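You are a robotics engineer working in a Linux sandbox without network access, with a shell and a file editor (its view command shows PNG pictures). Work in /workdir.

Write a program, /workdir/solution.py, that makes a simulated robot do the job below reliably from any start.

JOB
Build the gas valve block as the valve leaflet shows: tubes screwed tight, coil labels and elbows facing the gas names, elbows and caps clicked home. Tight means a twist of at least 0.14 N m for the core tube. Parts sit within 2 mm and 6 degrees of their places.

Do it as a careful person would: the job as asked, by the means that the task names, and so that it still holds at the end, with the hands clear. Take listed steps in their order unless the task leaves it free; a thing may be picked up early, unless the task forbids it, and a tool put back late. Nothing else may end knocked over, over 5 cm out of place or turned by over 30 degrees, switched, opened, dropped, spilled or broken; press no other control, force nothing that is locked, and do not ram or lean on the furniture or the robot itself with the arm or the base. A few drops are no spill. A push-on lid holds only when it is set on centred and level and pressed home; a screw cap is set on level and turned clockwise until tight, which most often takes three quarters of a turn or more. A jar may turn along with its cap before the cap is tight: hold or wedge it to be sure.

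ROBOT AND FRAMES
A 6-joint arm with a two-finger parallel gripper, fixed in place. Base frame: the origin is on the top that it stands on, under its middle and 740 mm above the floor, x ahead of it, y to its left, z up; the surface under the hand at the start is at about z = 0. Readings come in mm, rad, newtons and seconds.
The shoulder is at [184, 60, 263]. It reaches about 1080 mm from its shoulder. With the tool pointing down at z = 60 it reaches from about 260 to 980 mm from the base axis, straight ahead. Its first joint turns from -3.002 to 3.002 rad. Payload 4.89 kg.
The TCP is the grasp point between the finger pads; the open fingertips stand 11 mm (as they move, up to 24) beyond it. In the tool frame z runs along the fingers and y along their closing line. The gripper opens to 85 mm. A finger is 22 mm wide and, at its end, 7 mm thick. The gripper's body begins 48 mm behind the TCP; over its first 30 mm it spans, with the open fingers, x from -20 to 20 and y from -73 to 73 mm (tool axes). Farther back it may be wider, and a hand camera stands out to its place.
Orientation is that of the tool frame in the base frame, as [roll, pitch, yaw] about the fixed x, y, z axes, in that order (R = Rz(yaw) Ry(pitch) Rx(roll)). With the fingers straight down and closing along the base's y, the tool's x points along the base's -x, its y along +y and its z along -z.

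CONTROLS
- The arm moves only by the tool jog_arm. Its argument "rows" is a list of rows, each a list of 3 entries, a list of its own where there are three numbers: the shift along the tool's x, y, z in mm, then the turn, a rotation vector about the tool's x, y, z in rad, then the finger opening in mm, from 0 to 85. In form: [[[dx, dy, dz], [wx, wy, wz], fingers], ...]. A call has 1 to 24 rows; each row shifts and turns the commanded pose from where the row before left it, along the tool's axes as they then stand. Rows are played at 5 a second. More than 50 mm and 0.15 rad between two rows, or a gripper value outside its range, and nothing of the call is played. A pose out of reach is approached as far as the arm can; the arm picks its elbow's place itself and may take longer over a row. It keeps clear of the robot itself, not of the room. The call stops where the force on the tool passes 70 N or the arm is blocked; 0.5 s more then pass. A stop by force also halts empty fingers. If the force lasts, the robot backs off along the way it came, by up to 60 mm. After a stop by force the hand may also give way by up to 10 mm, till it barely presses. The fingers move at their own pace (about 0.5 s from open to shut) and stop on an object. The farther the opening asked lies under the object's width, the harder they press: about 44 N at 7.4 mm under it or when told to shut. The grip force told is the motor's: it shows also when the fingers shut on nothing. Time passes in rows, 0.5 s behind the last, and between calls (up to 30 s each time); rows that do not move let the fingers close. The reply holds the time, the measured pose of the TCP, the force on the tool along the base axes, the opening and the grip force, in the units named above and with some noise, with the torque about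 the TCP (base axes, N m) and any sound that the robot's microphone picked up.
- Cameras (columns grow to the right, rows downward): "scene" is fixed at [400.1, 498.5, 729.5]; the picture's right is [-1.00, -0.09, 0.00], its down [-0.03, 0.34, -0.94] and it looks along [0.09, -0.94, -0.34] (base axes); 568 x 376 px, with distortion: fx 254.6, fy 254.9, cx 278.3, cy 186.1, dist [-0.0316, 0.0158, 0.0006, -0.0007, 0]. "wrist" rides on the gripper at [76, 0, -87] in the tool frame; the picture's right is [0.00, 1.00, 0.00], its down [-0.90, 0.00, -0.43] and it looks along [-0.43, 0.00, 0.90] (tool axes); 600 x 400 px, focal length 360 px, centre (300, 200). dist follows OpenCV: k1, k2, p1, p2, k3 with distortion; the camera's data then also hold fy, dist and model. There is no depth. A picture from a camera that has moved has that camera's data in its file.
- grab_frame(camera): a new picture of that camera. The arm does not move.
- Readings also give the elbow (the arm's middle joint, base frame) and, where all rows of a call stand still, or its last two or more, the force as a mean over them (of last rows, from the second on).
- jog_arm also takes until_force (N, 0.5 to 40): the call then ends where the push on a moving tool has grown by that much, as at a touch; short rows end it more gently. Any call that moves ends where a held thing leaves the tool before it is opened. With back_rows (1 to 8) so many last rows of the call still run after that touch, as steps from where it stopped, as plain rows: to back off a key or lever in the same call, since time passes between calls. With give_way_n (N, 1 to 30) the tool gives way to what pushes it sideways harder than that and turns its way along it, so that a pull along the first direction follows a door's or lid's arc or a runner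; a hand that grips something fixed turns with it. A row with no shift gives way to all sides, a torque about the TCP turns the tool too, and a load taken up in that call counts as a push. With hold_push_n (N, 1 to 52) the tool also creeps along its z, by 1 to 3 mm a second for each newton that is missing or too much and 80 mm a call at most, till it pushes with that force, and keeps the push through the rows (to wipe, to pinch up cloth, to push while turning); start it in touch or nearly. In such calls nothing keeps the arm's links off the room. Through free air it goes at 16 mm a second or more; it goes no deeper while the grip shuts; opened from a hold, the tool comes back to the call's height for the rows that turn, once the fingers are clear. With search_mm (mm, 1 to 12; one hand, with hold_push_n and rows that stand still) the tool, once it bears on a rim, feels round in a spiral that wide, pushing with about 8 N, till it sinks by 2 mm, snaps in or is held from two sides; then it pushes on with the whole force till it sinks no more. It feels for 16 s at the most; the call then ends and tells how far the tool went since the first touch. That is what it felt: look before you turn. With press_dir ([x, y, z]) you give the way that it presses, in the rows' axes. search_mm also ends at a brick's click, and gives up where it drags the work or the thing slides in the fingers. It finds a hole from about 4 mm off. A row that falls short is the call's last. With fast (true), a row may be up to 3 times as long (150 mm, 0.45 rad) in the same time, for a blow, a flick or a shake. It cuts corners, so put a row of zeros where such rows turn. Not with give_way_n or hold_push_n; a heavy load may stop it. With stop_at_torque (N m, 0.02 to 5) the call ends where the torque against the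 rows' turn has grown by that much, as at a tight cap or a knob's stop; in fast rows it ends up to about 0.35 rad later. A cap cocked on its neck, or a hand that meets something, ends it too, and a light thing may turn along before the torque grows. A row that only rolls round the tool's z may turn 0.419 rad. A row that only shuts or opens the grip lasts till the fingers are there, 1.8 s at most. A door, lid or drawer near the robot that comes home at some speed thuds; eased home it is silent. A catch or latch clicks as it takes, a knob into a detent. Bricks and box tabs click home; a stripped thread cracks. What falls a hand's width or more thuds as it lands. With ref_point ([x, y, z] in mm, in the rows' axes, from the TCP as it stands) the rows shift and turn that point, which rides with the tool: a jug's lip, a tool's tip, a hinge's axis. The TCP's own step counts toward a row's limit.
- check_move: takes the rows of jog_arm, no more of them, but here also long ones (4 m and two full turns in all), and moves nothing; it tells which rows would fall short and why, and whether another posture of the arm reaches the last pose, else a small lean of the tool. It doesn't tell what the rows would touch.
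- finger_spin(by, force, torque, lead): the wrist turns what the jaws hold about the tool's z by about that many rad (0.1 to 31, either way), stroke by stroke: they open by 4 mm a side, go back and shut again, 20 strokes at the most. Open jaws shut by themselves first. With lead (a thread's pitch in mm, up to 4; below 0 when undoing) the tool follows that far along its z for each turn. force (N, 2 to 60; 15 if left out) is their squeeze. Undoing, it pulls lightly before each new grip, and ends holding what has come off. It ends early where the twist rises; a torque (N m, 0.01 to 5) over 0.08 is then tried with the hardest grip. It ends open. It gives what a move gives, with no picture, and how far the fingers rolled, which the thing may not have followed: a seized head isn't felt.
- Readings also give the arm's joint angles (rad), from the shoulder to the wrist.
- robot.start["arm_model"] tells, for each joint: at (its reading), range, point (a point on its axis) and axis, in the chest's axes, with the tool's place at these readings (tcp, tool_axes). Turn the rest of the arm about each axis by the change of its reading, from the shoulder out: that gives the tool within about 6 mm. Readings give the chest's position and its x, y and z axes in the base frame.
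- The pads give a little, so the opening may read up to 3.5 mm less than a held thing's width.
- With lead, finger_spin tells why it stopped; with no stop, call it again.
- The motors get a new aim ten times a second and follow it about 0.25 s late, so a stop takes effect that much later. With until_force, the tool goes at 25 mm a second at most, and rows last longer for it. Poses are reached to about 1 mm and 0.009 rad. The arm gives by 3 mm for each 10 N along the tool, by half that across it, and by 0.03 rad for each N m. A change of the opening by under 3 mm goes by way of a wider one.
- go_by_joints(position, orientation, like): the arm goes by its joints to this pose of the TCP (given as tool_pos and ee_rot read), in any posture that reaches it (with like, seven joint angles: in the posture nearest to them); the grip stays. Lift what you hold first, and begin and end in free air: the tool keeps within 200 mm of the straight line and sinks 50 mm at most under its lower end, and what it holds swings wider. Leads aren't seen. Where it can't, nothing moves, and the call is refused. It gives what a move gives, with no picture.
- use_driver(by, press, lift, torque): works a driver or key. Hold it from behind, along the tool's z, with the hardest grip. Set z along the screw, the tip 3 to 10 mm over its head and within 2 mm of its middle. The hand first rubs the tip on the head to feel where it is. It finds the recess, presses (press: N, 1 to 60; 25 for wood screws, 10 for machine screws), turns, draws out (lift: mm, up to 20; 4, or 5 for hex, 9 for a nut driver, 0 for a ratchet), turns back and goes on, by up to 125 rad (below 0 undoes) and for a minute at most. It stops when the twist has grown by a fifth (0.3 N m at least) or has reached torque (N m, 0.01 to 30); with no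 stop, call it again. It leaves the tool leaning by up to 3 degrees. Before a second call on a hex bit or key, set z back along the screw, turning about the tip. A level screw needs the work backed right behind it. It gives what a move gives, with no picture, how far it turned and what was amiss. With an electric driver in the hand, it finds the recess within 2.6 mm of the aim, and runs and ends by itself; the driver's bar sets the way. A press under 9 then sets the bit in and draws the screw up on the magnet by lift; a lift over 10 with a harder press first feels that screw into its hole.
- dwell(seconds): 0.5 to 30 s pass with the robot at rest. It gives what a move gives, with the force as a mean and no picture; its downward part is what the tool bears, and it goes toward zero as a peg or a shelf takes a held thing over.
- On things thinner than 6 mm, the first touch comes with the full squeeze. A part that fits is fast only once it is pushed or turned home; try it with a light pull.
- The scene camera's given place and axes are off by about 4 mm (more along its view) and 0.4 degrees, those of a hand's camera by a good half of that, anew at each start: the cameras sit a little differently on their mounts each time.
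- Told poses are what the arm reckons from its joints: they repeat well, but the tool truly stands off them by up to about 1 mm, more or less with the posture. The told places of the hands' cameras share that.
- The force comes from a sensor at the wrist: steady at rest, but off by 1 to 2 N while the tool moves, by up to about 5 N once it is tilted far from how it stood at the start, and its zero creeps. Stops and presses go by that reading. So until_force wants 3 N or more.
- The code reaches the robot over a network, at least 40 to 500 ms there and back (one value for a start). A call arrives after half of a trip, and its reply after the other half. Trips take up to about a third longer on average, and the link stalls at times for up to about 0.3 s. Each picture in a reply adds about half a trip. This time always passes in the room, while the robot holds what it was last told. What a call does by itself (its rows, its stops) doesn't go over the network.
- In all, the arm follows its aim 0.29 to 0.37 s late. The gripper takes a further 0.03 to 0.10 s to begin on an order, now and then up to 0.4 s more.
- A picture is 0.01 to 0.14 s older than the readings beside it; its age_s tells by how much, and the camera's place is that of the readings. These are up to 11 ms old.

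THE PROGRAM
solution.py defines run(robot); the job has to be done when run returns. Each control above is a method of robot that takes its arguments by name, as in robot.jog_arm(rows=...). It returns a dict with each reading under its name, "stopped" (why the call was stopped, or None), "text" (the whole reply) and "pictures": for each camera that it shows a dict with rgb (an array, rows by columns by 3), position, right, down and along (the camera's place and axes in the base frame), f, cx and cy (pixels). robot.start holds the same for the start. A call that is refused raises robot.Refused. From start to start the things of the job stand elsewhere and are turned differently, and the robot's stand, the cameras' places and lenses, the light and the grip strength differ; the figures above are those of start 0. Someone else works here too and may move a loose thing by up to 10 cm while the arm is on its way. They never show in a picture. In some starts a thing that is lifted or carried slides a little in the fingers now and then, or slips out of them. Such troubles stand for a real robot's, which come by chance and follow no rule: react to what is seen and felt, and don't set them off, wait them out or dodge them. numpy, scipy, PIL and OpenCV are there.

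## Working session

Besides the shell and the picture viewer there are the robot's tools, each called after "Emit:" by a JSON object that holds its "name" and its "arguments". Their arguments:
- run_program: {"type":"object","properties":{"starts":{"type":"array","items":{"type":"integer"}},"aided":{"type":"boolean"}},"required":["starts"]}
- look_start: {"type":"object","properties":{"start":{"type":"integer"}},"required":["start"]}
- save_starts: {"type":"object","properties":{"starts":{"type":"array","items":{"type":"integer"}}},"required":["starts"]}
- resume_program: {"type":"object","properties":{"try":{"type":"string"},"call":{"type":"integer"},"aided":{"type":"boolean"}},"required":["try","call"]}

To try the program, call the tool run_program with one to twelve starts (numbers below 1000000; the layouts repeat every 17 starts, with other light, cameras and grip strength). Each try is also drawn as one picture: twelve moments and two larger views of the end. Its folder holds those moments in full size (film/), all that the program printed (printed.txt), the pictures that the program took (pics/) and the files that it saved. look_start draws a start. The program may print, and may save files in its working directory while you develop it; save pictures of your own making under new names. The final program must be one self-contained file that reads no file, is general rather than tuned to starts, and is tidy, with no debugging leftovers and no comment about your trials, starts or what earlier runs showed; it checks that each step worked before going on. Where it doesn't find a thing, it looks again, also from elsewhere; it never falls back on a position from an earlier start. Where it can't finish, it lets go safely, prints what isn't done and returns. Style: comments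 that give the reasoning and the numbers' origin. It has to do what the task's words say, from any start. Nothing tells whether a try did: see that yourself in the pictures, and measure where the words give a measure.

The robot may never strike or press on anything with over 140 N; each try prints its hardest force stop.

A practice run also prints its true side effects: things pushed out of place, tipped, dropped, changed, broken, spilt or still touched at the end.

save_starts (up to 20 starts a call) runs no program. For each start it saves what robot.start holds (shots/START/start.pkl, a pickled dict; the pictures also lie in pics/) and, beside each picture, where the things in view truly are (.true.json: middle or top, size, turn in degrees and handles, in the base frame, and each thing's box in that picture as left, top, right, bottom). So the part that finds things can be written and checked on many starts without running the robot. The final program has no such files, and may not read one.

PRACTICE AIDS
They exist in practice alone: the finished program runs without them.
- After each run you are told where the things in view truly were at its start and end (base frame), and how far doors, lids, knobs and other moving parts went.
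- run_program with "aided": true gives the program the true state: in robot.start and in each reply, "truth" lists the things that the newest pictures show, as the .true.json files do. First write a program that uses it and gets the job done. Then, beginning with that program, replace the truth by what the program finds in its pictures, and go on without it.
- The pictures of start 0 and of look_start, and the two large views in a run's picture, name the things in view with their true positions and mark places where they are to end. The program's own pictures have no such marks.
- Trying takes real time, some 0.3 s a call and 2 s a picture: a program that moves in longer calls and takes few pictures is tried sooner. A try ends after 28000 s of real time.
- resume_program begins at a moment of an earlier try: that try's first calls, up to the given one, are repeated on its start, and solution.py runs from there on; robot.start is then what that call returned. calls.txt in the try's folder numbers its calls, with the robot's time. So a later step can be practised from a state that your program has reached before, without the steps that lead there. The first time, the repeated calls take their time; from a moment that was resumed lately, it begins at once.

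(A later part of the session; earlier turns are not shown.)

```bash
cd /workdir; cat src/s5_world*
```

```text
# ---------------------------------------------------------------------------------------------
# What the robot knows of the bench, and how it finds it in pictures
# ---------------------------------------------------------------------------------------------

def bench_cover(block, looks, height):
    """A plan of what is not wood (+0.5), wood (-0.5) or unseen (0) at a height.

    On the bench itself one look that shows wood is proof enough; higher up the looks are averaged."""
    points = Ground.points(block, height)
    pixels = [look.project(points) for look in looks]
    seen = np.array([sample(look.clear.astype(np.float32), p) > .99 for look, p in zip(looks, pixels)])
    wood = np.array([sample(look.shown('wood'), p) for look, p in zip(looks, pixels)]) * seen
    return np.float32((.5 - (wood.sum(0) / seen.sum(0).clip(1) if height else wood.max(0))) * seen.any(0))


def find_rectangle(cover, size, low, high):
    """The pose in the plan of the rectangle, with its middle between low and high, that stands out best."""
    best = (-np.inf, None)
    for yaw in np.arange(-30, 31, 1.5):
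        points = Ground.points(spin(2, yaw))[..., :2]
        turned = sample(cover, (points - Ground.low[:2]) / Ground.CELL)
        inner, whole, outer = (cv2.boxFilter(turned, -1, [int((side + band) / Ground.CELL) | 1 for side in size],
                                             normalize=False) for band in (-16, 0, 16))
        score = (2 * whole - inner - outer) * ((points > low) & (points < high)).all(2)
        i = np.unravel_index(score.argmax(), score.shape)
        if score[i] > best[0]:
            best = (score[i], spin(2, yaw) @ shift(Ground.X[i], Ground.Y[i]))
    return best[1]


def spots(look, kind):
    """The rays through the blobs of a kind's colour and size in a look, with their strengths."""
    size = (7 if kind is COIL else 3.5) * look.focal[0] / look.eye[2] / 2
    shown = cv2.resize(look.shown(kind.colour), None, fx=.5, fy=.5, interpolation=cv2.INTER_AREA)
    response = blur(shown, size) - .7 * blur(shown, 4 * size)
    peaks = (response == ndimage.maximum_filter(response, int(6 * size))) & (response > (.15 if kind is PLUNGER else .35))
    rows, columns = np.nonzero(peaks)
    flat = (2 * np.c_[columns, rows] + .5 - look.centre) / look.focal
    return zip(response[rows, columns], unit(np.c_[flat, np.ones(len(flat))] @ look.pose[:3, :3].T))


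def all_turns(kind):
    """Turns that cover all the ways a part could be turned, about 11 degrees apart if it is round and else 20."""
    count = 340 if kind.is_round else 100
    ways = [spin(2, 137.5 * k) @ spin(1, np.degrees(np.arccos(1 - (2 * k + 1) / count))) for k in range(count)]
    return [way @ spin(2, roll) for way in ways for roll in range(0, 360, 360 if kind.is_round else 20)]


def level_shifts(reach):
    return np.array([(x, y, 0.) for x, y in itertools.product(range(-reach, reach + 1, 2), repeat=2)])


FREE_SHIFTS = np.array(list(itertools.product(np.arange(-10, 11, 2.5), repeat=3)))


class World:
    def __init__(self, block):
        self.block = Body(BLOCK, block)
        self.racks, self.loose, self.fitted, self.doubted = [], [], [], []
        # Till it has been surveyed, all that may stand on the bench is one lump, with the leaflets behind it.
        self.wall = Body((Box((-2000, 370, 0), (2000, 900, 2000)), Box((-1100, 150, 0), (-680, 400, 500))), block)
        self.clutter = Body((Box((-600, -320, 0), (1200, 250, 100)),), block)
        self.leaflet = Body((Tent(-320, 1000),), block @ shift(y=130))

    def bodies(self, but=None):
        return [body for body in (self.block, self.wall, self.leaflet, self.clutter, *self.racks, *self.loose, *self.fitted)
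                if body is not but]

    def around(self, point, but=None, within=70):
        """The things near a point; by default those that may hide some of a part there."""
        return [body for body in (self.block, *self.racks, *self.loose, *self.fitted)
                if body is not but and body.hull.distance(body.local(point)) < within]

    def solid_distance(self, points):
        return np.min([body.distance(points) for body in (self.block, *self.racks)], 0)

    def on_block(self, part):
        return (np.abs(self.block.local(part.middle)[:2]) < BLOCK[0].half[:2]).all()

    def move_block(self, at):
        """Moves the block, and with it all that stands in it."""
        for part in filter(self.on_block, self.loose + self.fitted):
            part.pose = at @ inverse(self.block.pose) @ part.pose
        self.block.pose = at

    def map_bench(self, looks):
        """Finds the racks beside the block, the leaflet behind it, and what else covers the bench."""
        block = self.block.pose
        covers = {height: bench_cover(block, looks, height) for height in (0, 5, 19)}
        self.racks = []
        for shape, low, high in ((PLUNGER_RACK, (-450, -200), (-150, 200)), (COIL_RACK, (150, -200), (420, 200))):
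            at = block @ find_rectangle(covers[shape[0].high[2]], 2 * shape[0].half[:2], low, high)
            self.racks.append(Body(shape, fit(shape[:1], at, [look for look in looks if apart(look.pose, at) < 550])))
        foot = block @ find_rectangle(covers[0], (420, 190), (-250, 150), (250, 400)) @ shift(y=-95)
        face = fit(LEAFLET_FACE, foot @ spin(0, -Tent.LEAN), [look for look in looks if apart(look.pose, foot) < 550])
        self.leaflet = Body(LEAFLET, face @ spin(0, Tent.LEAN) @ shift(y=-2))
        points = Ground.points(block, 1.)
        covered = ndimage.binary_closing(covers[0] > .1, iterations=6) | (covers[0] == 0) & (Ground.Y > 150)
        for body in (self.block, self.leaflet, *self.racks):
            covered &= body.hull.distance(body.local(points)) > 10
        # No part is 60 mm across, so what is wider than that is something else.
        covered = cv2.morphologyEx(covered.astype(np.uint8), cv2.MORPH_OPEN, np.ones((30, 30), np.uint8)) > 0
        self.clutter = Body((Ground(covered),), block)

    def in_sight(self, point, eye):
        ray = point + np.outer(np.arange(25, np.linalg.norm(eye - point), 8), unit(eye - point))
        return not any(body.holds(ray).any() for body in (STAND, self.block, self.leaflet))

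    def showing(self, point, looks, most=4):
        """The nearest of the looks that show a point."""
        star = point + 10 * np.r_[np.eye(3), -np.eye(3)]
        clear = [look for look in looks if look.clear.ravel()[look.index(look.project(star))].all()
                 and self.in_sight(point, look.eye)]
        return sorted(clear, key=lambda look: np.linalg.norm(look.eye - point))[:most]

    def floors(self, point):
        """The heights of the level tops on which a part at this place could stand; on the plunger rack
        also that of a tube's foot in one of its holes."""
        heights, lowest = [0.], 0.
        for body in (self.block, *self.racks):
            for top in (solid for solid in body.shape if isinstance(solid, Box)):
                beyond = (np.abs(body.local(point) - top.middle) - top.half)[:2].max()
                heights += [top.high[2]] * int(beyond < 8)
                lowest = max(lowest, top.high[2] * (beyond < -8))
        return [height for height in heights if height >= lowest] + [19 - 6.8] * int(lowest == 19)

    def settle(self, kind, at, looks, but=None):
        """The part fitted from this pose. One that rests on a level top stays so, unless another attitude
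        explains the looks clearly better."""
        others = self.around(apply(at, kind.middle), but)
        poses = [fit(kind.shape, at, looks, LEVEL, others)]
        if len(looks) > 1:
            poses.append(fit(kind.shape, poses[0], looks, FREE, others, (4, 3, 3, 2, 2, 2, 1.4, 1.4, 1, 1, 1, 1)))
        if kind.is_round:  # nothing shows a turn about its axis, so a fit must not add one
            poses = [pointed(pose(at[:3, :3], fitted[:3, 3]), fitted[:3, 2]) for fitted in poses]
        if all(abs(tilt(rest[:3, 2]) - tilt(at[:3, 2])) > 2 for rest in kind.rests):
            poses.reverse()
        return clearly_best([rated(kind, upright_or_not(kind, fitted, looks), looks, others) for fitted in poses])

    def search(self, kind, eye, ray, looks, reach=8):
        """The best of all the ways in which a part of this kind could lie on a level top, within reach (mm) of a ray."""
        def point_at(height):
            return eye + ray * (height - eye[2]) / ray[2]

        floors = [floor for floor in (0, 5, 8, 19 - 6.8, 19, BLOCK_TOP) if floor in self.floors(point_at(floor + 12))]
        views = self.showing(point_at(min(floors) + 15), looks) if floors else []
        tries, shifts = [], level_shifts(reach)
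        for rest, floor in itertools.product(kind.rests, floors if views else ()):
            x, y, _ = point_at(floor + apply(rest, kind.middle)[2])
            poses = [shift(x, y, floor) @ spin(2, yaw) @ rest
                     for yaw in range(0, 360, 360 if kind.is_round and abs(rest[2, 2]) > .99 else 15)]
            scores = np.array([rate(kind, at, views[:3], (), shifts, True)[0] for at in poses])
            best = scores.max(1)
            tries += [(best[k], shift(*shifts[scores[k].argmax()]) @ poses[k])
                      for k in np.nonzero((best >= np.roll(best, 1)) & (best >= np.roll(best, -1)))[0]]
        tries = sorted(tries, key=lambda entry: -entry[0])[:10]
        poses = [fit(kind.shape, at, views, reaches=(3, 2, 2, 1.4), coarse=True)
                 for score, at in tries if score > .6 * tries[0][0] + 3]
        return self.best_twin(self.best_of(kind, poses, views), views) if poses else None

    def search_freely(self, kind, point, looks):
        """The best of all the ways in which a part of this kind could lie, lean or hang near a point."""
        views = self.showing(point, looks)
        shifts = FREE_SHIFTS[self.solid_distance(point + FREE_SHIFTS) > -2]
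        poses = [shift(*point) @ turn @ shift(*-kind.middle) for turn in all_turns(kind)]
        scores = [rate(kind, at, views[:3], (), shifts, True)[0] for at in poses]
        tries = sorted(zip(scores, poses), key=lambda entry: -entry[0].max())[:12]
        poses = [fit(kind.shape, shift(*shifts[score.argmax()]) @ at, views, FREE, coarse=True) for score, at in tries]
        resting = self.search(kind, point, -UP, looks, 16)
        return clearly_best([resting] * bool(resting) + [self.best_twin(self.best_of(kind, poses, views), views)])

    def best_of(self, kind, poses, looks, but=None):
        # Only its label shows that a coil stands on its head, and a plunger's steel top may mirror something dark.
        # So both count as upright here; they are checked again in the block.
        poses = [at @ kind.overturned if kind in (COIL, PLUNGER) and at[2, 2] < -.9 else at for at in poses]
        poses = sorted(poses, key=lambda at: -rate(kind, at, looks)[0][0])[:3]
        # Parts are laid out standing, so the other ways of lying need a little more proof.
        return max((self.settle(kind, at, looks, but) for at in poses),
                   key=lambda part: part.score * (1.04 if part.pose[2, 2] > .9 else 1))

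    def best_twin(self, part, looks, but=None):
        return self.best_of(part.kind, [part.pose] + [part.pose @ twin for twin in part.kind.twins], looks, but)

    def recheck(self, looks, parts):
        """Refits those of these loose parts that the looks show. Any no longer there are forgotten and returned."""
        gone = []
        for part in list(parts):
            views = [look for look in self.showing(part.middle, looks)
                     if unhidden(self.around(part.middle, part), part.middle[None], look.eye)[0]]
            if not views:
                continue
            seen = self.settle(part.kind, part.pose, views, part)
            # Where a part has gone, a fit finds a fifth of its edges at the most.
            if seen.borne_out(.38) and np.linalg.norm(seen.middle - part.middle) < 6:
                part.pose = clearly_best([seen, self.best_twin(seen, views, part)]).pose
            else:
                self.loose.remove(part)
                gone.append(part)
        return gone

    def miss(self, part):
        """Notes a failure to get hold of a part. After three it may have been a trick of the light."""
        part.misses += 1
        if part.misses == 3:
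            self.loose.remove(part)
            self.doubted.append(part)

    def lacking(self, kind):
        return STOCK[kind] - sum(part.kind is kind for part in self.loose + self.fitted)

    def blank_known(self, looks):
        face = Body(LEAFLET_FACE, self.leaflet.pose @ spin(0, -Tent.LEAN))
        furniture = [self.block, Body(BLOCK_MARKS, self.block.pose), *self.racks, Body(RACK_HOLES, self.racks[0].pose)]
        for look in looks:
            look.blank(furniture, [face, *self.loose, *self.fitted])

    def is_new(self, part):
        """Whether a find can be a missing part, and not one of another job's. A hole looks like a part
        that is sunk to its top, but no real one goes in by more than half."""
        skin = apply(part.pose, surface_of(part.shape))
        sunk = (self.solid_distance(skin) < -2).mean()
        return (self.lacking(part.kind) > 0 and sunk < .55 and skin[:, 2].min() > -4 and self.clutter.distance(skin).max() > 0
                and not any(part.overlaps(other) for other in self.loose + self.fitted + self.doubted))

    def lying(self, kind, looks, on_block=True):
        """Unknown parts of a kind that seem to rest on a level top, the surest first."""
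        blobs = [(*blob, look) for look in looks for blob in spots(look, kind)]
        # The block and the racks are as grey as steel, so a plunger makes no blob on them.
        known = [self.leaflet, *self.loose, *self.fitted]
        known += [self.block, *self.racks] if kind is PLUNGER else [] if on_block else [self.block]
        found, sure, tried = [], [], []
        for _, ray, look in sorted(blobs, key=lambda blob: -blob[0]):
            path = look.eye + np.outer(np.arange(110, -1, -3) - look.eye[2], ray / ray[2])
            x, y = self.block.local(path[-1])[:2]
            if (abs(x) > 570 or not -400 < y < 330 or self.clutter.distance(path[-1:])[0] < 3
                    or any(body.distance(path).min() < 3 for body in known + sure)
                    or any(np.linalg.norm(path - point, axis=1).min() < 8 for point in tried)):
                continue
            tried.append(path[-5])
            part = self.search(kind, look.eye, ray, looks)
            if part and part.borne_out() and self.is_new(part):
                found.append(part)
                sure += [part] * int(part.edges > .6)
            if len(sure) >= self.lacking(kind):
                break
        return sorted(found, key=lambda part: -part.edges - .2 * part.colour)

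    def likely_places(self, kind, looks):
        """Points over the bench where the looks agree on edges and on the kind's colour, the likeliest first."""
        grid = np.stack(np.meshgrid(np.arange(-570, 570, 5.), np.arange(-400, 330, 5.), np.arange(5, 106, 5.)), -1)
        points = apply(self.block.pose, grid.reshape(len(grid), -1, 3))
        shown, seen = np.zeros(points.shape[:2]), 1
        for look in looks:
            size = 5 * look.focal[0] / look.eye[2]
            edges = np.linalg.norm(look.directions[1] / np.float32(FULL), axis=1).reshape(look.clear.shape)
            sign = np.sqrt(blur(look.shown(kind.colour), size) * blur(edges, size))
            votes = sample(np.dstack([sign, blur(np.float32(look.counted), size)]), look.project(points))
            shown, seen = shown + votes[..., 0], seen + votes[..., 1]
        likely = (shown / seen).reshape(grid.shape[:3])
        peaks = (likely == ndimage.maximum_filter(likely, 5)) & (likely > .15)
        points = apply(self.block.pose, grid[peaks][np.argsort(-likely[peaks])])
        return points[np.min([body.distance(points) for body in (STAND, *self.bodies())], 0) > -5]

    def fallen(self, kind, looks):
        """Unknown parts of a kind in any attitude, on or against anything, the surest first."""
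        shown = (point for point in self.likely_places(kind, looks) if len(self.showing(point, looks)) > 1)
        found = [self.search_freely(kind, point, looks) for point in itertools.islice(shown, 12 if kind.is_round else 4)]
        # These get a closer look, so less is asked of them here.
        return sorted((part for part in found if part.borne_out(.45) and self.is_new(part)), key=lambda part: -part.edges)
```

```bash
cd /workdir; cat src/s6_plan*
```

```text
# ---------------------------------------------------------------------------------------------
# Keeping clear, and planning ways, views and grips
# ---------------------------------------------------------------------------------------------

FAR = 20.  # mm: gaps are not told apart beyond this


def segment_distance(points, a, b):
    along = np.clip((points - a) @ (b - a) / ((b - a) @ (b - a)), 0, 1)
    return np.linalg.norm(points - a - along[:, None] * (b - a), axis=1)


def own_gap(links, arm, radii, hand):
    """How far the robot stays from itself, beyond the distances at which check_move safely lets a move pass."""
    plate, mast, column = STAND.shape
    wrist, upper_arm, forearm = arm[24:48], links[0][:2], links[2][:2]
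    return min((mast.distance(arm) - radii).min() - 3, plate.distance(wrist).min() - 76,
               column.distance(wrist).min() - 72, column.distance(hand).min() - 36,
               segment_distance(wrist, *upper_arm).min() - 128, segment_distance(hand, *upper_arm).min() - 95,
               segment_distance(hand, *forearm).min() - 62)


def gaps(bodies, tool, opening, held=None, strict=True):
    """How far arm, hand and held part stay from the end of the reach, the bench, the robot's foot and each body.

    None if the arm cannot take the pose, or, if strict, only without a margin."""
    q = joints_for(tool)
    if q is None or strict and not within(q, PLAN_RANGES):
        return None
    links = arm_at(q)[1]
    arm = np.vstack([a + np.outer(np.arange(8) / 7, b - a) for a, b, _ in links])
    radii = np.repeat([radius for _, _, radius in links], 8)
    hand, margins = hand_balls(int(np.ceil(opening)))
    hand = apply(tool, hand)
    if own_gap(links, arm, radii, hand[::5]) < (0 if strict else -12):
        return None
    load = apply(tool @ held.pose, surface_of(held.shape)) if held else np.zeros((0, 3))
    points, radii = np.vstack([hand, load, arm]), np.r_[margins, np.zeros(len(load)), radii]
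    bottoms = points[:, 2] - radii
    low = bottoms < 105 + FAR
    low_points, low_radii = points[low], radii[low]
    found = [min(FAR, (UPPER_ARM + FOREARM) * (1 - np.cos(q[2] / 2))), min(FAR, bottoms.min()),
             STAND.gap(points[:-len(arm)], radii[:-len(arm)], FAR)]
    for body in bodies:
        if body.hull.high[2] > 105:
            found.append(body.gap(points, radii, FAR))
        else:
            near = low.any() and body.hull.distance(body.local(tool[:3, 3])) < 300
            found.append(body.gap(low_points, low_radii, FAR) if near else FAR)
    return np.array(found)


def clearance(bodies, tool, opening, held=None, strict=True):
    found = gaps(bodies, tool, opening, held, strict)
    return -np.inf if found is None else found.min()


def crowding(bodies, stages):
    """A cost that grows as the stages (tool, opening, held) come close to anything; infinite under 1 mm."""
    least = FAR
    for stage in stages:
        found = gaps(bodies, *stage)
        if found is None or found.min() < 1:
            return np.inf
        least = np.minimum(least, found)
    return (4 / least - 4 / FAR).sum()


def line(start, goal, step=45., turn=.14):
    """Poses along the straight way, close enough together for the rows of jog_arm."""
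    whole = turn_between(start, goal)
    count = int(np.ceil(max(1, apart(start, goal) / step, np.linalg.norm(whole) / turn)))
    return [pose(start[:3, :3] @ Rotation.from_rotvec(whole * share).as_matrix(),
                 start[:3, 3] + (goal - start)[:3, 3] * share) for share in np.arange(1, count + 1) / count]


def joint_path(stops):
    """Poses that join the stops by even turns of the joints, three to a row; None if one is out of reach."""
    joints = [joints_for(stop) for stop in stops]
    if any(q is None for q in joints):
        return None
    path = []
    for a, b in zip(joints, joints[1:]):
        probe = [arm_at(a + (b - a) * k / 8)[0] for k in range(9)]
        rows = 8 * max(max(apart(u, v) / 46, np.linalg.norm(turn_between(u, v)) / .138) for u, v in zip(probe, probe[1:]))
        count = 3 * int(np.ceil(rows))
        path += [arm_at(a + (b - a) * (k + 1) / count)[0] for k in range(count)]
    return path


def lifted(tool, height, righted):
    """The pose raised to a height and with a share of its lean taken out; nearer in or farther out if need be."""
    ahead, outward = tool[:3, 2], unit((tool[:3, 3] - SHOULDER) * [1, 1, 0])
    righting = Rotation.from_rotvec(righted * np.radians(tilt(-ahead)) * unit(cross(UP, ahead)))
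    raised = pose(righting.as_matrix() @ tool[:3, :3], (*tool[:2, 3], max(height, tool[2, 3])))
    options = (shift(*-pull * outward) @ raised for pull in (0, 60, 120, 200, 300, -60, -120))
    return next((option for option in options if clearance([], option, 40) > 15), tool)


def detour(start, goal, free, seed):
    """Stops that join two poses by free turns of the joints, found by growing random trees from both."""
    ends, random = [joints_for(start), joints_for(goal)], np.random.default_rng(seed)
    trees = [[[end]] for end in ends]

    def advance(a, b):
        """The last free posture on the way from a to b, in steps of about 20 mm at the hand."""
        steps = np.linspace(a, b, 2 + int(np.abs(b - a) @ [40, 40, 25, 15, 12, 8]))[1:]
        return [a, *itertools.takewhile(lambda q: free(arm_at(q)[0]), steps)][-1]

    def grow(tree, toward):
        branch = min(tree, key=lambda branch: np.linalg.norm(branch[-1] - toward))
        tree.append(branch + [advance(branch[-1], toward)])
        return tree[-1][-1]

    for k in range(500 * all(end is not None for end in ends)):
        near, far = trees[k % 2], trees[1 - k % 2]
        toward = near[random.integers(len(near))][-1] + random.normal(0, [.15, .2, .25, .4, .4, .6])
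        reached = grow(near, toward.clip(*PLAN_RANGES))
        if np.allclose(grow(far, reached), reached):
            rest, stops = trees[0][-1][1:] + trees[1][-1][::-1], [ends[0]]
            while rest:
                skipped = next((i for i in range(len(rest) - 1, 0, -1) if np.allclose(advance(stops[-1], rest[i]), rest[i])), 0)
                stops, rest = stops + [rest[skipped]], rest[skipped + 1:]
            return [arm_at(q)[0] for q in stops]
    return None


def routes(bodies, start, goal, opening, held=None):
    """Clear ways between two poses, the lowest first: a part that slips out then falls least."""
    ends = [(end, clearance(bodies, end, opening, held, False)) for end in (start, goal)]

    def free(tool):
        """The arm lags and cuts corners, so it gets 15 mm of room, less only close to a tight end."""
        room = min(15, *(max(gap - 1.5, -3) + .06 * apart(tool, end) for end, gap in ends))
        return clearance(bodies, tool, opening, held, min(apart(tool, start), apart(tool, goal)) > 80) >= room

    # With a leaning hand the camera may meet the forearm as the wrist rolls; with an upright one it does not.
    for style in [None, *itertools.product((110, 150, 210, 330, 450), (0, 1))]:
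        path = joint_path([start, *(lifted(end, *style) for end in (start, goal) if style), goal])
        if path is not None and all(map(free, path[2::3] + path[::3] + path[1::3])):
            yield path[2::3] or [goal]
    for stops in itertools.takewhile(bool, (detour(start, goal, free, seed) for seed in range(3))):
        yield joint_path(stops)[2::3]


def views(world, target, distance, azimuth, slant, start):
    """Tool poses that show a point about as asked (azimuth in the block's frame), the best first."""
    frame, now, options = pose(world.block.pose[:3, :3], target), joints_for(start), []
    for turn, lean, roll in itertools.product((0, 25, -25, 55, -55, 90, -90, 135, -135, 180),
                                              {slant, 0, 12, 25, 40, 55}, (0, 45, -45, 90, -90, 180)):
        tool = frame @ view_pose((0, 0, 0), distance, azimuth + turn, lean, roll)
        q = joints_for(tool)
        if q is not None:
            # Looking straight down, it matters only that the picture's long side lies along the bench.
            askew = abs(turn) / 30 + abs(roll) / 90 if slant else abs(np.sin(np.radians(turn + roll))) / 2
            options.append((askew + abs(lean - slant) / 12 + (0 if now is None else .3 * np.abs(q - now).max()), tool))
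    for _, tool in sorted(options, key=lambda option: option[0]):
        if world.in_sight(target, (tool @ CAMERA)[:3, 3]) and clearance(world.bodies(), tool, 85) >= FAR:
            yield tool


def faces(left, right, low, high):
    """Points at which both pads can bear, in the plane between them."""
    return np.array([(x, 0, z) for x in np.arange(left, right + .1, 2) for z in np.arange(low, high + .1, 1.)])


def by_the_ends(low, high, outer, inner=0):
    """The frame, width and bearing points of a pinch along a part's z, on faces between two radii."""
    points = faces(-16, 16, -16, 16)
    radii = np.linalg.norm(points, axis=1)
    return shift(z=(low + high) / 2) @ spin(0, 90), high - low, points[(radii >= inner) & (radii < outer)]


def holds_on(kind):
    """Where a part can be pinched: a frame whose y is the closing line, the width, the bearing points and a cost."""
    if kind is PLUNGER:
        return [(pose(), 11.9, faces(0, 0, 2, 38), 0), (*by_the_ends(0, 40, 4.7), 2)]
    if kind is TUBE:
        return [(pose(), 17, faces(0, 0, 19, 50), 0), (pose(), 28.1, faces(0, 0, 7, 18), 0), (*by_the_ends(0, 60, 4.1), 3)]
    if kind is CAP:
        return [(pose(), 22.2, faces(0, 0, 0, 11), 0), (*by_the_ends(0, 12.5, 9.7, 5), 1)]
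    if kind is COIL:
        return [(spin(2, 90), 32, faces(-16, 16, 2, 32), 0), (shift(y=1.5), 39, faces(-10, 10, 6, 28), 1),
                (*by_the_ends(0, 34, 19, 10), 1)]
    hose = faces(-6, 6, -6, 6)
    return [(spin(2, 90), 16, faces(-7, 7, -9, 7), 0), (shift(y=-8.25), 32.5, hose[np.linalg.norm(hose, axis=1) < 7.3], 1),
            (*by_the_ends(-23, 8, 4.1), 2)]


@lru_cache(None)
def grips_on(kind, skew, firm):
    """All grips on a part with the pads so many degrees askew, as arrays: the tool's pose in the part's frame,
    the width, a cost, a number shared by grips that differ only by a shift, and the fingertips' corners."""
    rows = []
    for group, ((frame, width, bearing, extra), angle) in enumerate(itertools.product(holds_on(kind), range(0, 360, 15))):
        # The turns of a round part about its axis are tried later, and they include the mirrored side grips.
        axial = kind.is_round and abs(frame[2, 1]) > .5
        if axial and angle:
            continue
        axes = frame @ spin(1, angle)
        bearing, skin = bearing @ spin(1, angle)[:3, :3], apply(inverse(axes), surface_of(kind.shape, 2.))
        wider, middle = skin[np.abs(skin[:, 1]) > width / 2 + .4], skin.mean(0)
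        for x in np.arange(-40, 41, 2.):
            inside, blocking = bearing[np.abs(bearing[:, 0] - x) < 10], wider[np.abs(wider[:, 0] - x) < PAD_HALF + 2]
            for depth in np.arange(inside[:, 2].min() + 3, inside[:, 2].max() + 6, 1.5) if len(inside) else ():
                pinched = inside[(inside[:, 2] < depth - .5) & (inside[:, 2] > depth - 34)]
                # Only friction keeps the part from turning between the pads, so the spread of the points counts.
                spread = np.sqrt(pinched.var(0).sum()) if len(pinched) else 0
                if spread < (2 if firm else 1) or (blocking[:, 2] < depth + 2).any():
                    continue
                centre, overlap = pinched.mean(0), depth - pinched[:, 2].min()
                cost = extra + 10 / spread + (5 / overlap) ** 2 + .15 * abs(centre[0] - x) + .03 * np.linalg.norm(centre - middle)
                for flip in (0, 1) if axial or not kind.is_round else (0,):
                    tool = axes @ shift(x, 0, depth) @ spin(0, skew) @ shift(z=-fingertip(width)) @ spin(2, 180 * flip)
                    rows.append((tool, width, cost, 2 * group + flip))
    tools, widths, costs, groups = map(np.array, zip(*rows))
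    corners = np.stack([np.c_[np.full(len(rows), x), side * (widths / 2 + out), fingertip(widths), np.ones(len(rows))]
                        for x in (-PAD_HALF, PAD_HALF) for side in (-1, 1) for out in (0, 12)], 1)
    return tools, widths, costs, groups, corners @ tools.transpose(0, 2, 1)


# Where a part is to go: the poses that would do, the level under the fingers, and how far above its place it
# first meets what it goes into.
Target = namedtuple('Target', 'poses floor entry')
# A way to take a part there: the tool at the pick, the part's pose in the tool's frame and its width, the opening
# before, the shifts of the way out, and the tool at the target.
Move = namedtuple('Move', 'cost pick held width opening way_out place')
HOVER = 60.  # mm back from a pick, where the part is in the middle of the picture
LET_GO = 8.  # mm that the fingers open to release


def turned_copies(kind, at):
    return [at @ spin(2, angle) for angle in range(0, 360, 15)] if kind.is_round else [at]


def ways_out(tool):
    """Straight up; or, from under the robot's plate, a little up, out sideways and then up."""
    yield [shift(z=30), shift(z=55)]
    for far in (20, 45, 70):
        aside = shift(*-far * unit(tool[:3, 2] * [1, 1, 0]))
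        yield [shift(z=14), shift(z=14) @ aside, shift(z=55) @ aside]


def pick_option(world, part, tool, width):
    """The cost of this pick, the opening for it and the way out with the part."""
    others, held = world.bodies(part), Part(part.kind, inverse(tool) @ part.pose)
    cost, opening = min((extra + crowding(others, [(tool, width)] + [(tool @ shift(z=-back), width + spare)
                                                                     for back in (0, 14, 30, 45, HOVER)]), width + spare)
                        for spare, extra in ((16, 0), (8, 1.5)))
    if cost < np.inf and clearance([part], tool, opening) > 1:
        for way in ways_out(tool):
            stages = [step @ tool for step in way]
            if (clearance(others, stages[0], width) > 1
                    and all(clearance([], stage, width, held) > 3 for a, b in zip(stages, stages[1:]) for stage in line(a, b, 12))
                    and all(clearance(others, stage, width, held) > 2 for stage in stages[1:])):
                return cost, opening, way
    return np.inf, None, None


def place_cost(bodies, tool, width, entry):
    return crowding(bodies, [(tool, width + LET_GO), *((shift(z=up) @ tool, width) for up in (0, entry / 2, entry + 15)),
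                             *((tool @ shift(z=-back), width + LET_GO) for back in (20, 40, HOVER))])


def plan_moves(world, part, target, start, skew=0, twist=0, firm=True):
    """Ways to take a part to the target in one grip, the best first; twist turns the grips about the vertical."""
    tools, widths, costs, groups, corners = grips_on(part.kind, skew, firm)
    twisted = shift(*part.middle) @ spin(2, twist) @ shift(*-part.middle) @ part.pose
    sides = [turned_copies(part.kind, twisted), target.poses]
    floors = [max(min(world.floors(part.middle)), apply(part.pose, part.kind.skin)[:, 2].min()), target.floor]
    # The lean and the room under the fingertips, for every turn of every grip, give a quick lower bound of its cost.
    ups = [np.array(poses)[:, 2] for poses in sides]
    leans = [np.degrees(np.arccos(np.clip(-up[:, :3] @ tools[:, :3, 2].T, -1, 1))) for up in ups]
    rooms = [np.where(lean < 70, (corners @ up.T).min(1).T - floor, 0) for up, lean, floor in zip(ups, leans, floors)]
    v, k = np.nonzero((rooms[0] > 1.3) & (rooms[1] > 1.3).any(0))
    tips = (corners[k] @ np.array(sides[0])[v].transpose(0, 2, 1))[..., :3]
    for body in world.around(part.middle, part, 35):
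        rooms[0][v, k] = np.minimum(rooms[0][v, k], body.distance(tips).min(1))
    leans = [(lean / 32) ** 2 for lean in leans]
    bounds = [np.where(room > 1.3, lean + 4 / room.clip(1, FAR) - 4 / FAR, np.inf) for lean, room in zip(leans, rooms)]
    least = costs + bounds[0].min(0) + bounds[1].min(0)
    # Of grips that differ only by a shift, the best and two that reach less deep are enough.
    chosen, depths = [], {}
    for k in np.argsort(least)[:np.isfinite(least).sum()]:
        depth, before = tools[k, :3, 3] @ tools[k, :3, 2], depths.setdefault(groups[k], [])
        if len(before) < 3 and all(depth < other - 1.4 for other in before):
            before.append(depth)
            chosen.append(k)
    moves, now, others = [], joints_for(start), world.bodies(part)

    def best(side, k, near, rate_tool):
        """The cheapest turn of a grip at the pick or at the target, with a small cost for turning the wrist."""
        options = [(v, joints_for(sides[side][v] @ tools[k])) for v in np.nonzero(np.isfinite(bounds[side][:, k]))[0]]
        options = [(0 if near is None else .2 * abs(q[5] - near[5]), v) for v, q in options if q is not None]
        found = (np.inf, None)
        for turning, v in sorted(options):
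            if bounds[side][v, k] + turning < found[0] - .2:
                cost, *details = rate_tool(sides[side][v] @ tools[k])
                found = min(found, (cost + leans[side][v, k] + turning, v, *details), key=lambda option: option[0])
        return found

    for k in chosen:
        if len(moves) > 2 and least[k] > moves[0].cost - .5:
            break
        pick_cost, v, *details = best(0, k, now, lambda tool: pick_option(world, part, tool, widths[k]))
        if pick_cost < np.inf:
            tool = sides[0][v] @ tools[k]
            cost, v = best(1, k, joints_for(tool), lambda at: (place_cost(others, at, widths[k], target.entry),))
            if cost < np.inf:
                moves.append(Move(costs[k] + pick_cost + cost, tool, inverse(tool) @ twisted, widths[k], *details,
                                  sides[1][v] @ tools[k]))
                moves.sort(key=lambda move: move.cost)
    return moves


# For each kind: how far back from the block's middle it goes, its height there, the level under the
# fingers, and the height at which it first meets what it goes into.
SEATS = {PLUNGER: (BORE_Y, 27, BLOCK_TOP, 43), TUBE: (BORE_Y, 40, BLOCK_TOP, 67), COIL: (BORE_Y, 55, 61, 97),
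         CAP: (BORE_Y, 89.5, 89, 97), **{kind: (PORT_Y, 53, BLOCK_TOP, 66) for kind in ELBOWS.values()}}
PERCH = 3.  # mm above its seat at which an elbow is let go if it is not to click yet


def seat_for(world, kind, station):
    y, z, floor, meets = SEATS[kind]
    return Target(turned_copies(kind, world.block.pose @ shift(STATIONS[station], y, z)), floor, meets - z)


def is_in(part, target):
    """Whether the part is in the target's hole or on its pin, however deep and however turned."""
    x, y, z = (inverse(target.poses[0]) @ part.pose)[:3, 3]
    return np.hypot(x, y) < 3 and z < target.entry - 3 and tilt(part.pose[:3, 2]) < 8


def sits_right(part, seat):
    """Whether the part needs no more than to be screwed or clicked home; 4 degrees leave 2 for the error of sight."""
    return (is_in(part, seat) and (part.pose - seat.poses[0])[2, 3] < 4
            and (part.kind.is_round or np.linalg.norm(turn_between(part.pose, seat.poses[0])) < np.radians(4)))


def swivel(world, part, tool, goal, width):
    """The tool's way that eases a part and turns it in its hole to the goal's yaw; None if that is not clear."""
    eased, grip = part.pose @ shift(z=0 if part.kind is COIL else 2), inverse(part.pose) @ tool
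    yaw = np.degrees(turn_between(part.pose, goal)[2])
    path = [eased @ spin(2, angle) @ grip for angle in np.linspace(0, yaw, 2 + int(abs(yaw) / 6))]
    return path if all(clearance(world.bodies(part), stage, width) > 2 for stage in path) else None


def direct_moves(world, part, seat, start):
    """The moves that take a part to its seat. One that is in it already is better turned than taken out."""
    moves = plan_moves(world, part, seat, start)
    if is_in(part, seat):
        moves = [move if swivel(world, part, move.pick, seat.poses[0], move.width) else move._replace(cost=move.cost + 5)
                 for move in moves]
    return sorted(moves, key=lambda move: move.cost)


def by_the_port(world, part, seat, start):
    """An elbow that cannot go straight home is stood in its port, turned as need be, and gripped anew."""
    turns, found = [seat.poses[0] @ shift(z=PERCH) @ spin(2, yaw) for yaw in range(0, 360, 15)], []
    turns = [at for at in turns if not any(Part(part.kind, at).overlaps(other) for other in world.fitted)]
    lying = part.pose
    while turns and len(found) < 4:
        moves = plan_moves(world, part, Target(turns, seat.floor, seat.entry - PERCH), start)
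        if not moves:
            break
        part.pose = moves[0].place @ moves[0].held
        turns = [at for at in turns if not np.allclose(at, part.pose, atol=.01)]
        found += [(moves[0].cost + then.cost, moves[0], Target([part.pose], seat.floor, seat.entry - PERCH))
                  for then in direct_moves(world, part, seat, moves[0].place)[:1]]
        part.pose = lying
    return [(move, target) for _, move, target in sorted(found, key=lambda entry: entry[0])]


def free_spot(world):
    """A place in front of the block with room around it, 100 mm or more from the bench's edge and about 560 mm
    from the robot's axis, where the hand can lean most ways. The camera mast must not bar the arm there."""
    points = apply(world.block.pose, [(x, y, 0) for x in range(-400, 401, 20) for y in range(-260, -119, 20)])
    room = np.min([body.distance(points + 3 * UP) for body in world.bodies()], 0)
    points = points[np.argsort(.15 * np.abs(np.hypot(*points.T[:2]) - 560) - np.minimum(room, 130))]
    return next((point for point in points if all(handy(world, None, shift(*point + (x, y, 0)))
                                                  for x in (-35, 35) for y in (-35, 35))), points[0])


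def handy(world, part, at):
    """Whether there is room for the lean, 60 percent of the part's, with which it would be picked from this pose."""
    x, y, _ = at[:3, 2]
    tool = shift(*at[:2, 3], 35) @ spin(2, np.degrees(np.arctan2(y, x))) @ spin(1, 180 + .6 * min(90, tilt(at[:3, 2])))
    return clearance(world.bodies(part), tool, 40) > 8


def on_the_bench(world, part, start):
    """Moves that set a part down in the open, as near to upright as one grip can turn it. Nothing has
    to fit there, so in the last resort the pads may meet the part askew or hold only its edge."""
    spot, targets = free_spot(world), []
    # A cap is so low that a pad's corner sticks out under it after a quarter turn, so it may be let go 9 mm up.
    for rest, up in itertools.product(sorted(part.kind.rests, key=lambda rest: -rest[2, 2]), (0, 9) if part.kind is CAP else (0,)):
        poses = [shift(*spot + up * UP) @ spin(2, yaw) @ rest for yaw in range(0, 360, 30)]
        poses = [at @ spin(2, turn) for at in poses if handy(world, part, at)
                 for turn in range(0, 360, 45 if part.kind.is_round else 360)]
        if poses and tilt(rest[:3, 2]) < tilt(part.pose[:3, 2]) + 30:
            targets.append(Target(poses, 0., 0.))
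            yield from ((move, targets[-1]) for move in plan_moves(world, part, targets[-1], start)[:2])
    askew = [(move.cost + abs(skew + twist) / 10 + 2 * rank, move, target) for rank, target in enumerate(targets)
             for skew, twist in ((0, 0), (-10, 0), (10, 0), (-20, 0), (20, 0), (0, -20), (0, 20))
             for move in plan_moves(world, part, target, start, skew, twist, firm=False)[:1]]
    yield from ((move, target) for _, move, target in sorted(askew, key=lambda entry: entry[0]))


def upright_hand(world, part, height, opening):
    """The best pose that has the fingers straight down and their tips at a height over a part's origin; None if none."""
    tips = pose(world.block.pose[:3, :3], part.pose[:3, 3] + (height + fingertip(opening)) * UP)
    tools = [tips @ spin(2, yaw) @ spin(0, 180) for yaw in range(0, 360, 15)]
    costs = [crowding(world.bodies(part), [(shift(z=up) @ tool, opening) for up in (0, HOVER)]) for tool in tools]
    options = [(cost + .2 * abs(joints_for(tool)[5]), tool) for cost, tool in zip(costs, tools) if cost < np.inf]
    return min(options, key=lambda option: option[0])[1] if options else None


def plans(world, kind, seat, start):
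    """What could be done next to fill a seat, as (part, move, target), the best first."""
    parts = sorted((part for part in world.loose if part.kind is kind), key=lambda part: apart(part.pose, seat.poses[0]))
    # One that has fallen on the block would be in the way of the others.
    parts = [part for part in parts if is_in(part, seat)] or [part for part in parts if world.on_block(part)] or parts
    options = []
    for part in parts:
        options += [(part, move, seat) for move in direct_moves(world, part, seat, start)[:3]]
        if options and options[-1][1].cost < 4:
            break
    yield from sorted(options, key=lambda option: option[1].cost)
    for part in parts:
        if kind in ELBOWS.values():
            yield from ((part, *option) for option in by_the_port(world, part, seat, start))
        yield from ((part, *option) for option in on_the_bench(world, part, start))
    # Then a neighbour that may be in the fingers' way is set aside.
    for other in world.loose:
        if other.kind is not kind and any(np.linalg.norm(other.middle - part.middle) < 70 for part in parts):
            yield from ((other, *option) for option in on_the_bench(world, other, start))
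    # In the last resort the fingers may brush the leaflet's edge, which gives way by a centimetre without harm,
    # and come down on the tops of fitted parts, where a touch stops them.
    brushed = copy(world)
    for give, part in itertools.product((8, 12, 16), parts):
        brushed.leaflet = Body((Tent(give - 211, 211 - give),), world.leaflet.pose @ shift(y=give))
        brushed.fitted = [Part(other.kind, shift(z=-.6 * give) @ other.pose) for other in world.fitted]
        yield from ((part, *option) for option in on_the_bench(brushed, part, start))


def fresh_plan(options, tried):
    """The first of the plans whose pick has not been tried twice already, else the first of all, if any."""
    first = None
    for option in options:
        first, pick = first or option, option[1].pick
        # Picks are alike if their axes agree within 8 degrees, whichever finger is on which side.
        if sum(apart(pick, other) < 10 and np.abs((pick * other)[:3, :3].sum(0)).min() > .99 for other in tried) < 2:
            return option
    return first
```

```bash
cd /workdir; cat src/s7_arm*
```

```text
# ---------------------------------------------------------------------------------------------
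# Moving the arm
# ---------------------------------------------------------------------------------------------

class Mishap(Exception):
    """A step did not go as planned."""


MOST_ROWS = 24
TOUCH = 6.  # N: clear of the force reading's error while moving, and too little to shift a part in the fingers


class Arm:
    def __init__(self, robot):
        self.robot, self.reading = robot, robot.start
        self.aim, self.opening = self.tool, 85.
        self.held, self.held_width, self.clicked = None, 0., False

    @property
    def tool(self):
        return pose(Rotation.from_euler('xyz', self.reading['ee_rot']).as_matrix(), self.reading['tool_pos'])

    @property
    def width(self):
        return max(0., self.reading['width'])

    def rows(self, poses):
        return [[apply(inverse(a), b[:3, 3]).tolist(), turn_between(a, b).tolist(), float(self.opening)]
                for a, b in zip([self.aim, *poses], poses)]

    def call(self, control, **arguments):
        """Runs one of the robot's controls and returns why it stopped, if it did."""
        try:
            self.reading = control(**arguments)
        except self.robot.Refused as refusal:
            raise Mishap(f'a move was refused: {refusal}')
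        self.aim, heard = self.tool, str(self.reading.get('heard'))
        if 'snap' in heard or 'pop' in heard:
            self.clicked = heard.rfind('snap') > heard.rfind('pop')
        if self.held and (self.width < self.held_width - 5 or 'left the tool' in str(self.reading['stopped'])):
            self.held = None
            # If the loss has not stopped this move it stops the next, so that is made one that does not matter.
            self.follow([self.aim @ shift(z=-1), self.aim])
            raise Mishap('the part slipped out')
        if 'leant on' in self.reading['text']:
            raise Mishap('the arm touched something')
        return self.reading['stopped']

    def follow(self, poses, **options):
        """Plays the poses as rows and returns why it stopped, if it did."""
        for first in range(0, len(poses), MOST_ROWS):
            some = poses[first:first + MOST_ROWS]
            stopped = self.call(self.robot.jog_arm, rows=self.rows(some), **options)
            if stopped:
                return stopped
            self.aim = some[-1]
        return None

    def move(self, poses, **options):
        stopped = self.follow(poses, **options)
        if stopped:
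            raise Mishap(f'a move was stopped: {stopped}')

    def slide(self, goal, step=20., force=TOUCH):
        """Goes straight to a pose, or till it touches something, and returns how far short it ends."""
        self.follow(line(self.aim, goal, step, .05), until_force=force)
        return apart(self.tool, goal)

    def settle_at(self, goal):
        """Ends a move in free air. Stops leave the commanded pose a little off the one kept here, so the
        last step is reckoned from the measured pose."""
        self.aim = self.tool
        self.move(line(self.aim, goal, 20.) + [goal] * 2)

    def fingers(self, opening):
        self.opening = opening
        self.move([self.aim] * 2)

    def can_follow(self, poses):
        some = poses[::-int(np.ceil(len(poses) / MOST_ROWS))][::-1]
        try:
            return 'would fall short' not in self.robot.check_move(rows=self.rows(some))
        except self.robot.Refused:
            return False

    def travel(self, bodies, goal, opening=None):
        """Goes round the bodies to a pose, with the narrower of the old and the new opening on the way."""
        width = self.width if self.held else min(self.opening, opening)
        for path in itertools.islice(routes(bodies, self.aim, goal, width, self.held), 8):
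            if self.can_follow(path):
                self.opening = 0. if self.held else width
                self.move(path)
                self.opening = 0. if self.held else opening
                self.settle_at(goal)
                return True
        return False

    def feel(self):
        """Feels round for the hole, pressing straight down."""
        self.follow([self.aim] * 3, hold_push_n=10, search_mm=3, press_dir=(-self.tool[2, :3]).tolist())
        self.aim = self.tool

    def press(self, force):
        """Presses down from up to 8 mm above till it bears this force; the arm gives by 0.3 mm a newton."""
        self.slide(shift(z=-8 - .3 * force) @ self.aim, 1.5, force)

    def back_off(self, distance=HOVER):
        """Draws back along the fingers, but not to the end of the arm's reach."""
        way = (self.aim @ shift(z=-back) for back in np.arange(5, distance + 1, 5))
        way = list(itertools.takewhile(lambda tool: clearance([], tool, 0, strict=False) > 0, way))
        if way:
            self.slide(way[-1], force=15)
```

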